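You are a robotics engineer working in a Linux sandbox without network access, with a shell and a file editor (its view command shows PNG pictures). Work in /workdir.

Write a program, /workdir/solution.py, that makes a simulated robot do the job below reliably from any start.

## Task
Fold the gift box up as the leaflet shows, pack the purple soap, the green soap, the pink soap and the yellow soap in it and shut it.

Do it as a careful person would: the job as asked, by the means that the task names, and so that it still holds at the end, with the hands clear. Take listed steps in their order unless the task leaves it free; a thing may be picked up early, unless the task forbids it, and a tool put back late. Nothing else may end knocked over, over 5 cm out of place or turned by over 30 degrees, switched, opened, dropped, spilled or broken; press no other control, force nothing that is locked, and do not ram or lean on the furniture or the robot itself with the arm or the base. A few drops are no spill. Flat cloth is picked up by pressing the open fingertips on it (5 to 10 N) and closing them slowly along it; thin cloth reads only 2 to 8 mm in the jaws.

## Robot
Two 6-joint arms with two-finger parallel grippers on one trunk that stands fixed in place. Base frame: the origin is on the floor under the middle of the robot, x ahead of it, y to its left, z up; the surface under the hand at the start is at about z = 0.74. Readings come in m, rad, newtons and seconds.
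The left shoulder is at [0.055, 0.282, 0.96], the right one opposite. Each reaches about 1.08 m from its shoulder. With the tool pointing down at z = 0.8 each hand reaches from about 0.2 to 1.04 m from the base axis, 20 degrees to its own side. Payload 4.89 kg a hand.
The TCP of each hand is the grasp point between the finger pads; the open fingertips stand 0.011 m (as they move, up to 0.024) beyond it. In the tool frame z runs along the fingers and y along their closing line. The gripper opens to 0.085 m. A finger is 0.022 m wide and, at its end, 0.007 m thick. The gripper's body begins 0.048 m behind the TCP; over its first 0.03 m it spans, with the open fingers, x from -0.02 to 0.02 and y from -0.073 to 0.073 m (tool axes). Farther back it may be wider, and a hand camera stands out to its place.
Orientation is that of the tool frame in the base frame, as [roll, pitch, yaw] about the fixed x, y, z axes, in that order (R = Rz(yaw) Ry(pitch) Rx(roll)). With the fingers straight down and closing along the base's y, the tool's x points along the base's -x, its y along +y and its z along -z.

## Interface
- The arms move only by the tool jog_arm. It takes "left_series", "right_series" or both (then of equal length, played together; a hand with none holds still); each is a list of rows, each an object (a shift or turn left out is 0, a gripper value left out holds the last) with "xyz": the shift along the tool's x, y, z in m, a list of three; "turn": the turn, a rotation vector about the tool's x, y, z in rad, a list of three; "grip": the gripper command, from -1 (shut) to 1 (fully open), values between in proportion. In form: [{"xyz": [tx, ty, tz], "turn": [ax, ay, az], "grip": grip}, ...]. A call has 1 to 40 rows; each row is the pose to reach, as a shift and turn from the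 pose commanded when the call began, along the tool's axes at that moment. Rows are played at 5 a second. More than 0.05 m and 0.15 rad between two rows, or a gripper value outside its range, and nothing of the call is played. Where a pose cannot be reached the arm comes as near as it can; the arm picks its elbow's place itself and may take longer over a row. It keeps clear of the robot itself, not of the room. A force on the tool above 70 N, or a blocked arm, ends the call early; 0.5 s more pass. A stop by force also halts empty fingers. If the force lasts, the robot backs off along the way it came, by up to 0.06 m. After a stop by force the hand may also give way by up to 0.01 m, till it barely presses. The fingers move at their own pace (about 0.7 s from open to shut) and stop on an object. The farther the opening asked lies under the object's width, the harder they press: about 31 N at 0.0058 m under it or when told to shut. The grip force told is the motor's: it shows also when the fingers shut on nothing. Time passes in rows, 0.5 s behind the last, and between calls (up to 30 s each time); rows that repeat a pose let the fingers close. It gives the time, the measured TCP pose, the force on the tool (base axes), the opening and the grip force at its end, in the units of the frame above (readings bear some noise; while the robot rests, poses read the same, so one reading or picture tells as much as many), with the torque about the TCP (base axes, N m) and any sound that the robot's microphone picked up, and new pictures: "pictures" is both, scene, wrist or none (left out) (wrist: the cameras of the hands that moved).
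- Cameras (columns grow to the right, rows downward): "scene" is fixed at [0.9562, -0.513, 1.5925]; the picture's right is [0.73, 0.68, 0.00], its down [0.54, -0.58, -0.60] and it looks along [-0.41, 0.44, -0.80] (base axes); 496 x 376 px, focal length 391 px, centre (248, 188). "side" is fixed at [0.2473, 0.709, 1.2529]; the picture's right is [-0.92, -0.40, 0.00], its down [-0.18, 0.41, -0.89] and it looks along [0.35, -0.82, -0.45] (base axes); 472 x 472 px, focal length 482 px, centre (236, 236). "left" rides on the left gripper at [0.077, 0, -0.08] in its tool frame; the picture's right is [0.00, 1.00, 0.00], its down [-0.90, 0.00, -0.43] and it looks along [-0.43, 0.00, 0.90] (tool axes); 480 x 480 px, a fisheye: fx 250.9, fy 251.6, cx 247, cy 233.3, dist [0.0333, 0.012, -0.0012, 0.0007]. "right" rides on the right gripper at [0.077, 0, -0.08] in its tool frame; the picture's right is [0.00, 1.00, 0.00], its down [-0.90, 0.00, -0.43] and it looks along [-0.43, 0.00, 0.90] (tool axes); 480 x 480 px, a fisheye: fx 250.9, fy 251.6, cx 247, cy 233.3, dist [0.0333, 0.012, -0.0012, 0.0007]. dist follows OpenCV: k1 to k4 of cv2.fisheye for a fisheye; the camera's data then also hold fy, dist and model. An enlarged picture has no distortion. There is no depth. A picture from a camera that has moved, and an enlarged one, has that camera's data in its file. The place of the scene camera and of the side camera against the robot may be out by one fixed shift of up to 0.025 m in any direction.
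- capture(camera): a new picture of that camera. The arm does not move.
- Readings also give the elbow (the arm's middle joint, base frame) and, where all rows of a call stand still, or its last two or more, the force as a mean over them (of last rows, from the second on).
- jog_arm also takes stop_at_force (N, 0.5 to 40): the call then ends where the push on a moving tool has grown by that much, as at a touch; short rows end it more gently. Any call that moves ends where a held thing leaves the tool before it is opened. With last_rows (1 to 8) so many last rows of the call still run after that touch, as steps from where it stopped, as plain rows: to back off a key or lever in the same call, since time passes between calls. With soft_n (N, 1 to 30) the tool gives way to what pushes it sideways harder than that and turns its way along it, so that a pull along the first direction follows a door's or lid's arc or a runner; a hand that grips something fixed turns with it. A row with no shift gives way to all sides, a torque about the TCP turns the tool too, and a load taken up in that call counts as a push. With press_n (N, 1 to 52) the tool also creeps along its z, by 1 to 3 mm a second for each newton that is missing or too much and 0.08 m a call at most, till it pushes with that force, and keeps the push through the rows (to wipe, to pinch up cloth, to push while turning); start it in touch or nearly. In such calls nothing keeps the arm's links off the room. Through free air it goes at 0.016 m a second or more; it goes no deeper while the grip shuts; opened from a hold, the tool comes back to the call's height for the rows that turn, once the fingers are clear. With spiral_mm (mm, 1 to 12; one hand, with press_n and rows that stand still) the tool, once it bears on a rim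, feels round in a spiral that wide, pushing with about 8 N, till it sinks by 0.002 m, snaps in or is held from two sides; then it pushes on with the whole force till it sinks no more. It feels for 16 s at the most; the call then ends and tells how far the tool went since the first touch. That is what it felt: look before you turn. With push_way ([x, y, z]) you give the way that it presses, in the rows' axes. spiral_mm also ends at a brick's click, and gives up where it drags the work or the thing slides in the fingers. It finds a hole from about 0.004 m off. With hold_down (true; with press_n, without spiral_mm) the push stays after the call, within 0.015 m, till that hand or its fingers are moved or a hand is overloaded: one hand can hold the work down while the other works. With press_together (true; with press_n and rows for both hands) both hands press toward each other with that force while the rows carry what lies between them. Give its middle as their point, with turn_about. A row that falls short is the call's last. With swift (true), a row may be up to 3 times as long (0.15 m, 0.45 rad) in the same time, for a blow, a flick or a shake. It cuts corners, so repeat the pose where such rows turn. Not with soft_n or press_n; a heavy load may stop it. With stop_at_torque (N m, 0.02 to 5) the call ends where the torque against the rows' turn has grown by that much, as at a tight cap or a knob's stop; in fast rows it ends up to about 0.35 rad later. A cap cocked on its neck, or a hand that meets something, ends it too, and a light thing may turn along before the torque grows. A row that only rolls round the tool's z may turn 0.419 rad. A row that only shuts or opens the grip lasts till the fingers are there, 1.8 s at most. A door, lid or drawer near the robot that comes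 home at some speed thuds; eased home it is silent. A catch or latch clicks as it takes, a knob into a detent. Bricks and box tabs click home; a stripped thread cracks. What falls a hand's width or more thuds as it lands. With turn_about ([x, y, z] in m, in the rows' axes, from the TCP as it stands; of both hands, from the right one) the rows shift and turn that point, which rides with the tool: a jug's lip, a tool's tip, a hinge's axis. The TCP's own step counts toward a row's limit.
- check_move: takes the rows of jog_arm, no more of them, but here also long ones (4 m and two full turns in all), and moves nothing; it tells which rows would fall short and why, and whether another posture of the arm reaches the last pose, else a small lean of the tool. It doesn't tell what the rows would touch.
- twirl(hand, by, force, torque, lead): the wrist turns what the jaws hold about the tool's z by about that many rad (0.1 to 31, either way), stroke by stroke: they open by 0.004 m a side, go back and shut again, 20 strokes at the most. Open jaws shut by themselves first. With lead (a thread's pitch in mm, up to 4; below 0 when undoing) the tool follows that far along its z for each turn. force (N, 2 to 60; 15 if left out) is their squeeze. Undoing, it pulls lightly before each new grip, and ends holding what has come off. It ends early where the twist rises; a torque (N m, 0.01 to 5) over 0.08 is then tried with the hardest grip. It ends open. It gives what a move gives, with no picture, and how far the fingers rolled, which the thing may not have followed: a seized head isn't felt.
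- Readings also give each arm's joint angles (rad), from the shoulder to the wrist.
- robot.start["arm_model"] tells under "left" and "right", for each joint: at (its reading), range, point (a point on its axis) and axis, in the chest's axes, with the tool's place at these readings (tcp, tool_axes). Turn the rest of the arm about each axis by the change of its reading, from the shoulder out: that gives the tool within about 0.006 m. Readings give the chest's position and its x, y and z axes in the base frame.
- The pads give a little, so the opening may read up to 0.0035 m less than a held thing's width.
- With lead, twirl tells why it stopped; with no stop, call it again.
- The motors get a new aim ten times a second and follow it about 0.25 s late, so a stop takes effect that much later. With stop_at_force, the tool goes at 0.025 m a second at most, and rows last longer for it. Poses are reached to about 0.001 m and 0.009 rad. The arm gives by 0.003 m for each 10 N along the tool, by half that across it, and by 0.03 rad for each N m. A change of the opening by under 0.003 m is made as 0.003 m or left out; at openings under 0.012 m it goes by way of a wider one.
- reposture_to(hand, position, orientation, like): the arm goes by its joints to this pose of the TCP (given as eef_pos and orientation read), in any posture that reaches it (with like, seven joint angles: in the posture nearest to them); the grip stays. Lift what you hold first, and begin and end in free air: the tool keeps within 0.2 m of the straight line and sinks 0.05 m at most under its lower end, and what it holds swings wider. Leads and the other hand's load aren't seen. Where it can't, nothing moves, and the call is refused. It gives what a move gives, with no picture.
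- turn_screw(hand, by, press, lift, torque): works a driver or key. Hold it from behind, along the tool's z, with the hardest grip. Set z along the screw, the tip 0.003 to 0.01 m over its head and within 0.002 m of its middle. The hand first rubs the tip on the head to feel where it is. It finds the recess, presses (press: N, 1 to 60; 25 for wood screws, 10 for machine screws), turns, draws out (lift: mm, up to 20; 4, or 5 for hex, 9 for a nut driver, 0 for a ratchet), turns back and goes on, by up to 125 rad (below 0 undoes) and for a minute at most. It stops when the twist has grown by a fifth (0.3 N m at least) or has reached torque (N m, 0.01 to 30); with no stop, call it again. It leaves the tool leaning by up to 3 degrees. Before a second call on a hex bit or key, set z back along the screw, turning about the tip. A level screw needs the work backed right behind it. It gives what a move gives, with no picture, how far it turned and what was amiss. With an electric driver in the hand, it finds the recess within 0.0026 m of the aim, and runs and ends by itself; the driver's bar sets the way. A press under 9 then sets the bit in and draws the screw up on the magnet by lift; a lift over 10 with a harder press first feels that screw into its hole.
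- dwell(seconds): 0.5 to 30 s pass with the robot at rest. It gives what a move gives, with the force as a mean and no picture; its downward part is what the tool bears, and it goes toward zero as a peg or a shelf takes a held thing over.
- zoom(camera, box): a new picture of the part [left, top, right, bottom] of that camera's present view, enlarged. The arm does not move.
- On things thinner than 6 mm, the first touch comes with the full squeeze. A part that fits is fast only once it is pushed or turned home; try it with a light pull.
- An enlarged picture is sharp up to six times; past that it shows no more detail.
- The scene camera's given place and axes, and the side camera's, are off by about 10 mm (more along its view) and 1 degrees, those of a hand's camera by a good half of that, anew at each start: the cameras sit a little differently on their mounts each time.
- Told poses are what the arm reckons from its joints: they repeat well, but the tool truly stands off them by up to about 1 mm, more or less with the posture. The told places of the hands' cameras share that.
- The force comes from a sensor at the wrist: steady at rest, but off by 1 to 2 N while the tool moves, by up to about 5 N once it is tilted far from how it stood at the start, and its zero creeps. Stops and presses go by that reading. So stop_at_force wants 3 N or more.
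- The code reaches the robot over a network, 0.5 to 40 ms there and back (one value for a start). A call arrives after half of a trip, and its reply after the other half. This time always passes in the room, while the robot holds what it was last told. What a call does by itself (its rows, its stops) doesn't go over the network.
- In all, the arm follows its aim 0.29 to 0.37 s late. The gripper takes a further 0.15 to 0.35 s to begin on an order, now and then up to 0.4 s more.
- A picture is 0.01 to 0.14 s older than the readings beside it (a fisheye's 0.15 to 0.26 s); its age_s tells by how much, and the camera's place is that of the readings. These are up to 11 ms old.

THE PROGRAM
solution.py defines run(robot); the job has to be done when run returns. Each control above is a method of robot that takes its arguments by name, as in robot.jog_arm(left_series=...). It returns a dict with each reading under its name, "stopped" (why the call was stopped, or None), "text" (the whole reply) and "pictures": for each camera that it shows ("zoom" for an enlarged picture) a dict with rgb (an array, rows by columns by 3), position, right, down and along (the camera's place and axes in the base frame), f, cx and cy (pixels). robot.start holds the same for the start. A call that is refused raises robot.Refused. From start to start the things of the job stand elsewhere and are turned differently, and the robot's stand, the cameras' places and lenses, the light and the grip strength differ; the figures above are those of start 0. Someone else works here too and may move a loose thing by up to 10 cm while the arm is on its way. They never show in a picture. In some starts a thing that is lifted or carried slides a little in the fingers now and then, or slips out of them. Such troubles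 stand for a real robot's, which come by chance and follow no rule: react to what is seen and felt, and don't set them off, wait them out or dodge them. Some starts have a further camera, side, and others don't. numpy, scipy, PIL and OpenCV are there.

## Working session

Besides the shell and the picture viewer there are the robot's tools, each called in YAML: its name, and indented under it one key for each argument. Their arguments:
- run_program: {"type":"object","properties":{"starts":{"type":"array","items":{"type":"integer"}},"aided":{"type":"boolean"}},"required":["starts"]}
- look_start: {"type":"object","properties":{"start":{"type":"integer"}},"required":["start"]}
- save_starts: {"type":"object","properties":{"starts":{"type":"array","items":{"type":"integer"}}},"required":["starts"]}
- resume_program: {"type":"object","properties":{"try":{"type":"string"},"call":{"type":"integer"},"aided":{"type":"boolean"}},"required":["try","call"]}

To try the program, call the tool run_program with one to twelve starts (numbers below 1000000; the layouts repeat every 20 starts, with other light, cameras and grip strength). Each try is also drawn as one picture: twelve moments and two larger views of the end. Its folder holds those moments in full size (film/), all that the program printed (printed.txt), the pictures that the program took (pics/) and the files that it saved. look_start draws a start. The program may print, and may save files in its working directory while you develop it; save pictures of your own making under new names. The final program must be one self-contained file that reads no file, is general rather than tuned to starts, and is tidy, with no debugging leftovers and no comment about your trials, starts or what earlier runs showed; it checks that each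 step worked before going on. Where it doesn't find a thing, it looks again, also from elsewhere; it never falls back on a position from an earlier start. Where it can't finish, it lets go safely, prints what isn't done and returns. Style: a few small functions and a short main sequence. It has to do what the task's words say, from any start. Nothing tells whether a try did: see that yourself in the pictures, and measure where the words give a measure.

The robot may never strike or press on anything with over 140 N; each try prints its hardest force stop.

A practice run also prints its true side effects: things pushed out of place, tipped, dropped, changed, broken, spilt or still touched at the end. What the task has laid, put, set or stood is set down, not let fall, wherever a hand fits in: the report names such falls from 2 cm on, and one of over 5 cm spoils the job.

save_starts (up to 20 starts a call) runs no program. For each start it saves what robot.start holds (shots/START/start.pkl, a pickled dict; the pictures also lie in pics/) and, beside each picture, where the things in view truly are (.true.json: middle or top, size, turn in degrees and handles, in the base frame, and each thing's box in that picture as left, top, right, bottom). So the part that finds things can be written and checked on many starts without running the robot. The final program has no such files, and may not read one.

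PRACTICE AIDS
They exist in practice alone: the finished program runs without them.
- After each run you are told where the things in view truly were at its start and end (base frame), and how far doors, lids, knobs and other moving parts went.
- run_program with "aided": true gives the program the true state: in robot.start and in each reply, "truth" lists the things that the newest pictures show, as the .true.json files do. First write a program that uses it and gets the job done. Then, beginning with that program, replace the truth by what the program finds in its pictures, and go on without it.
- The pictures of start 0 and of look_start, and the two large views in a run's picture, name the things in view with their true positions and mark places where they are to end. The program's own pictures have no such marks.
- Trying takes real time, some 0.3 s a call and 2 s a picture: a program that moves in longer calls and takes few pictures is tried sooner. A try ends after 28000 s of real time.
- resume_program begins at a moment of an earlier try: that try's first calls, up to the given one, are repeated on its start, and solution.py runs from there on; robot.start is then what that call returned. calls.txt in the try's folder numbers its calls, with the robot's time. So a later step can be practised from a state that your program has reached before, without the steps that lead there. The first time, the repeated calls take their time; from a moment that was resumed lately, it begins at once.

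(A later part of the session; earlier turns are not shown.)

View /workdir/dev/t.png

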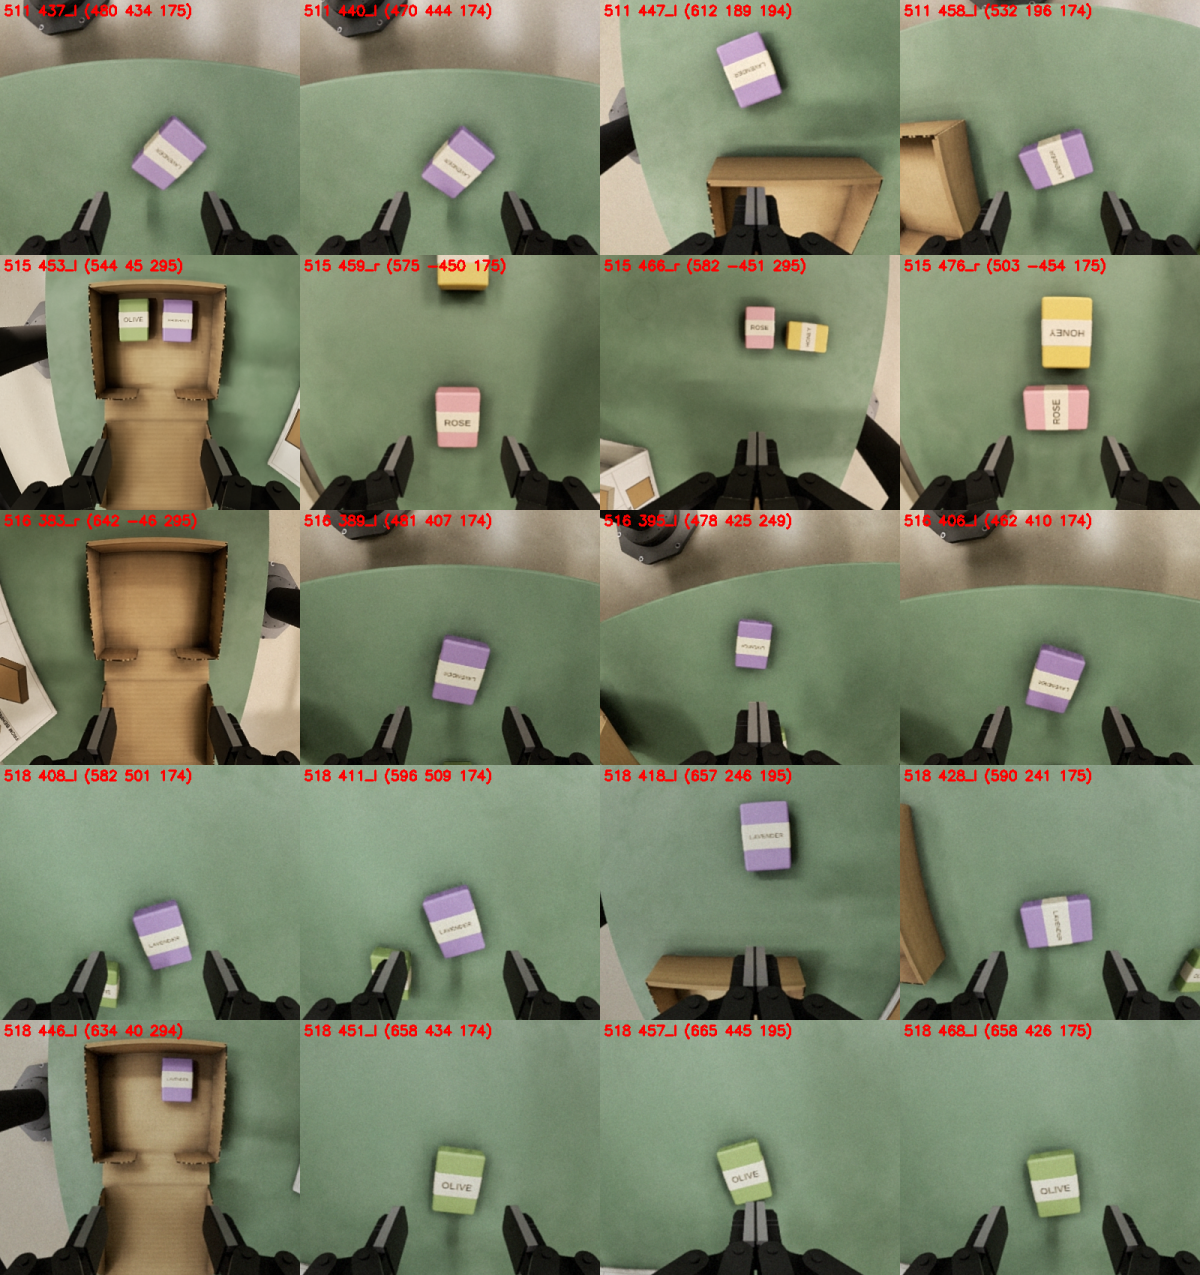

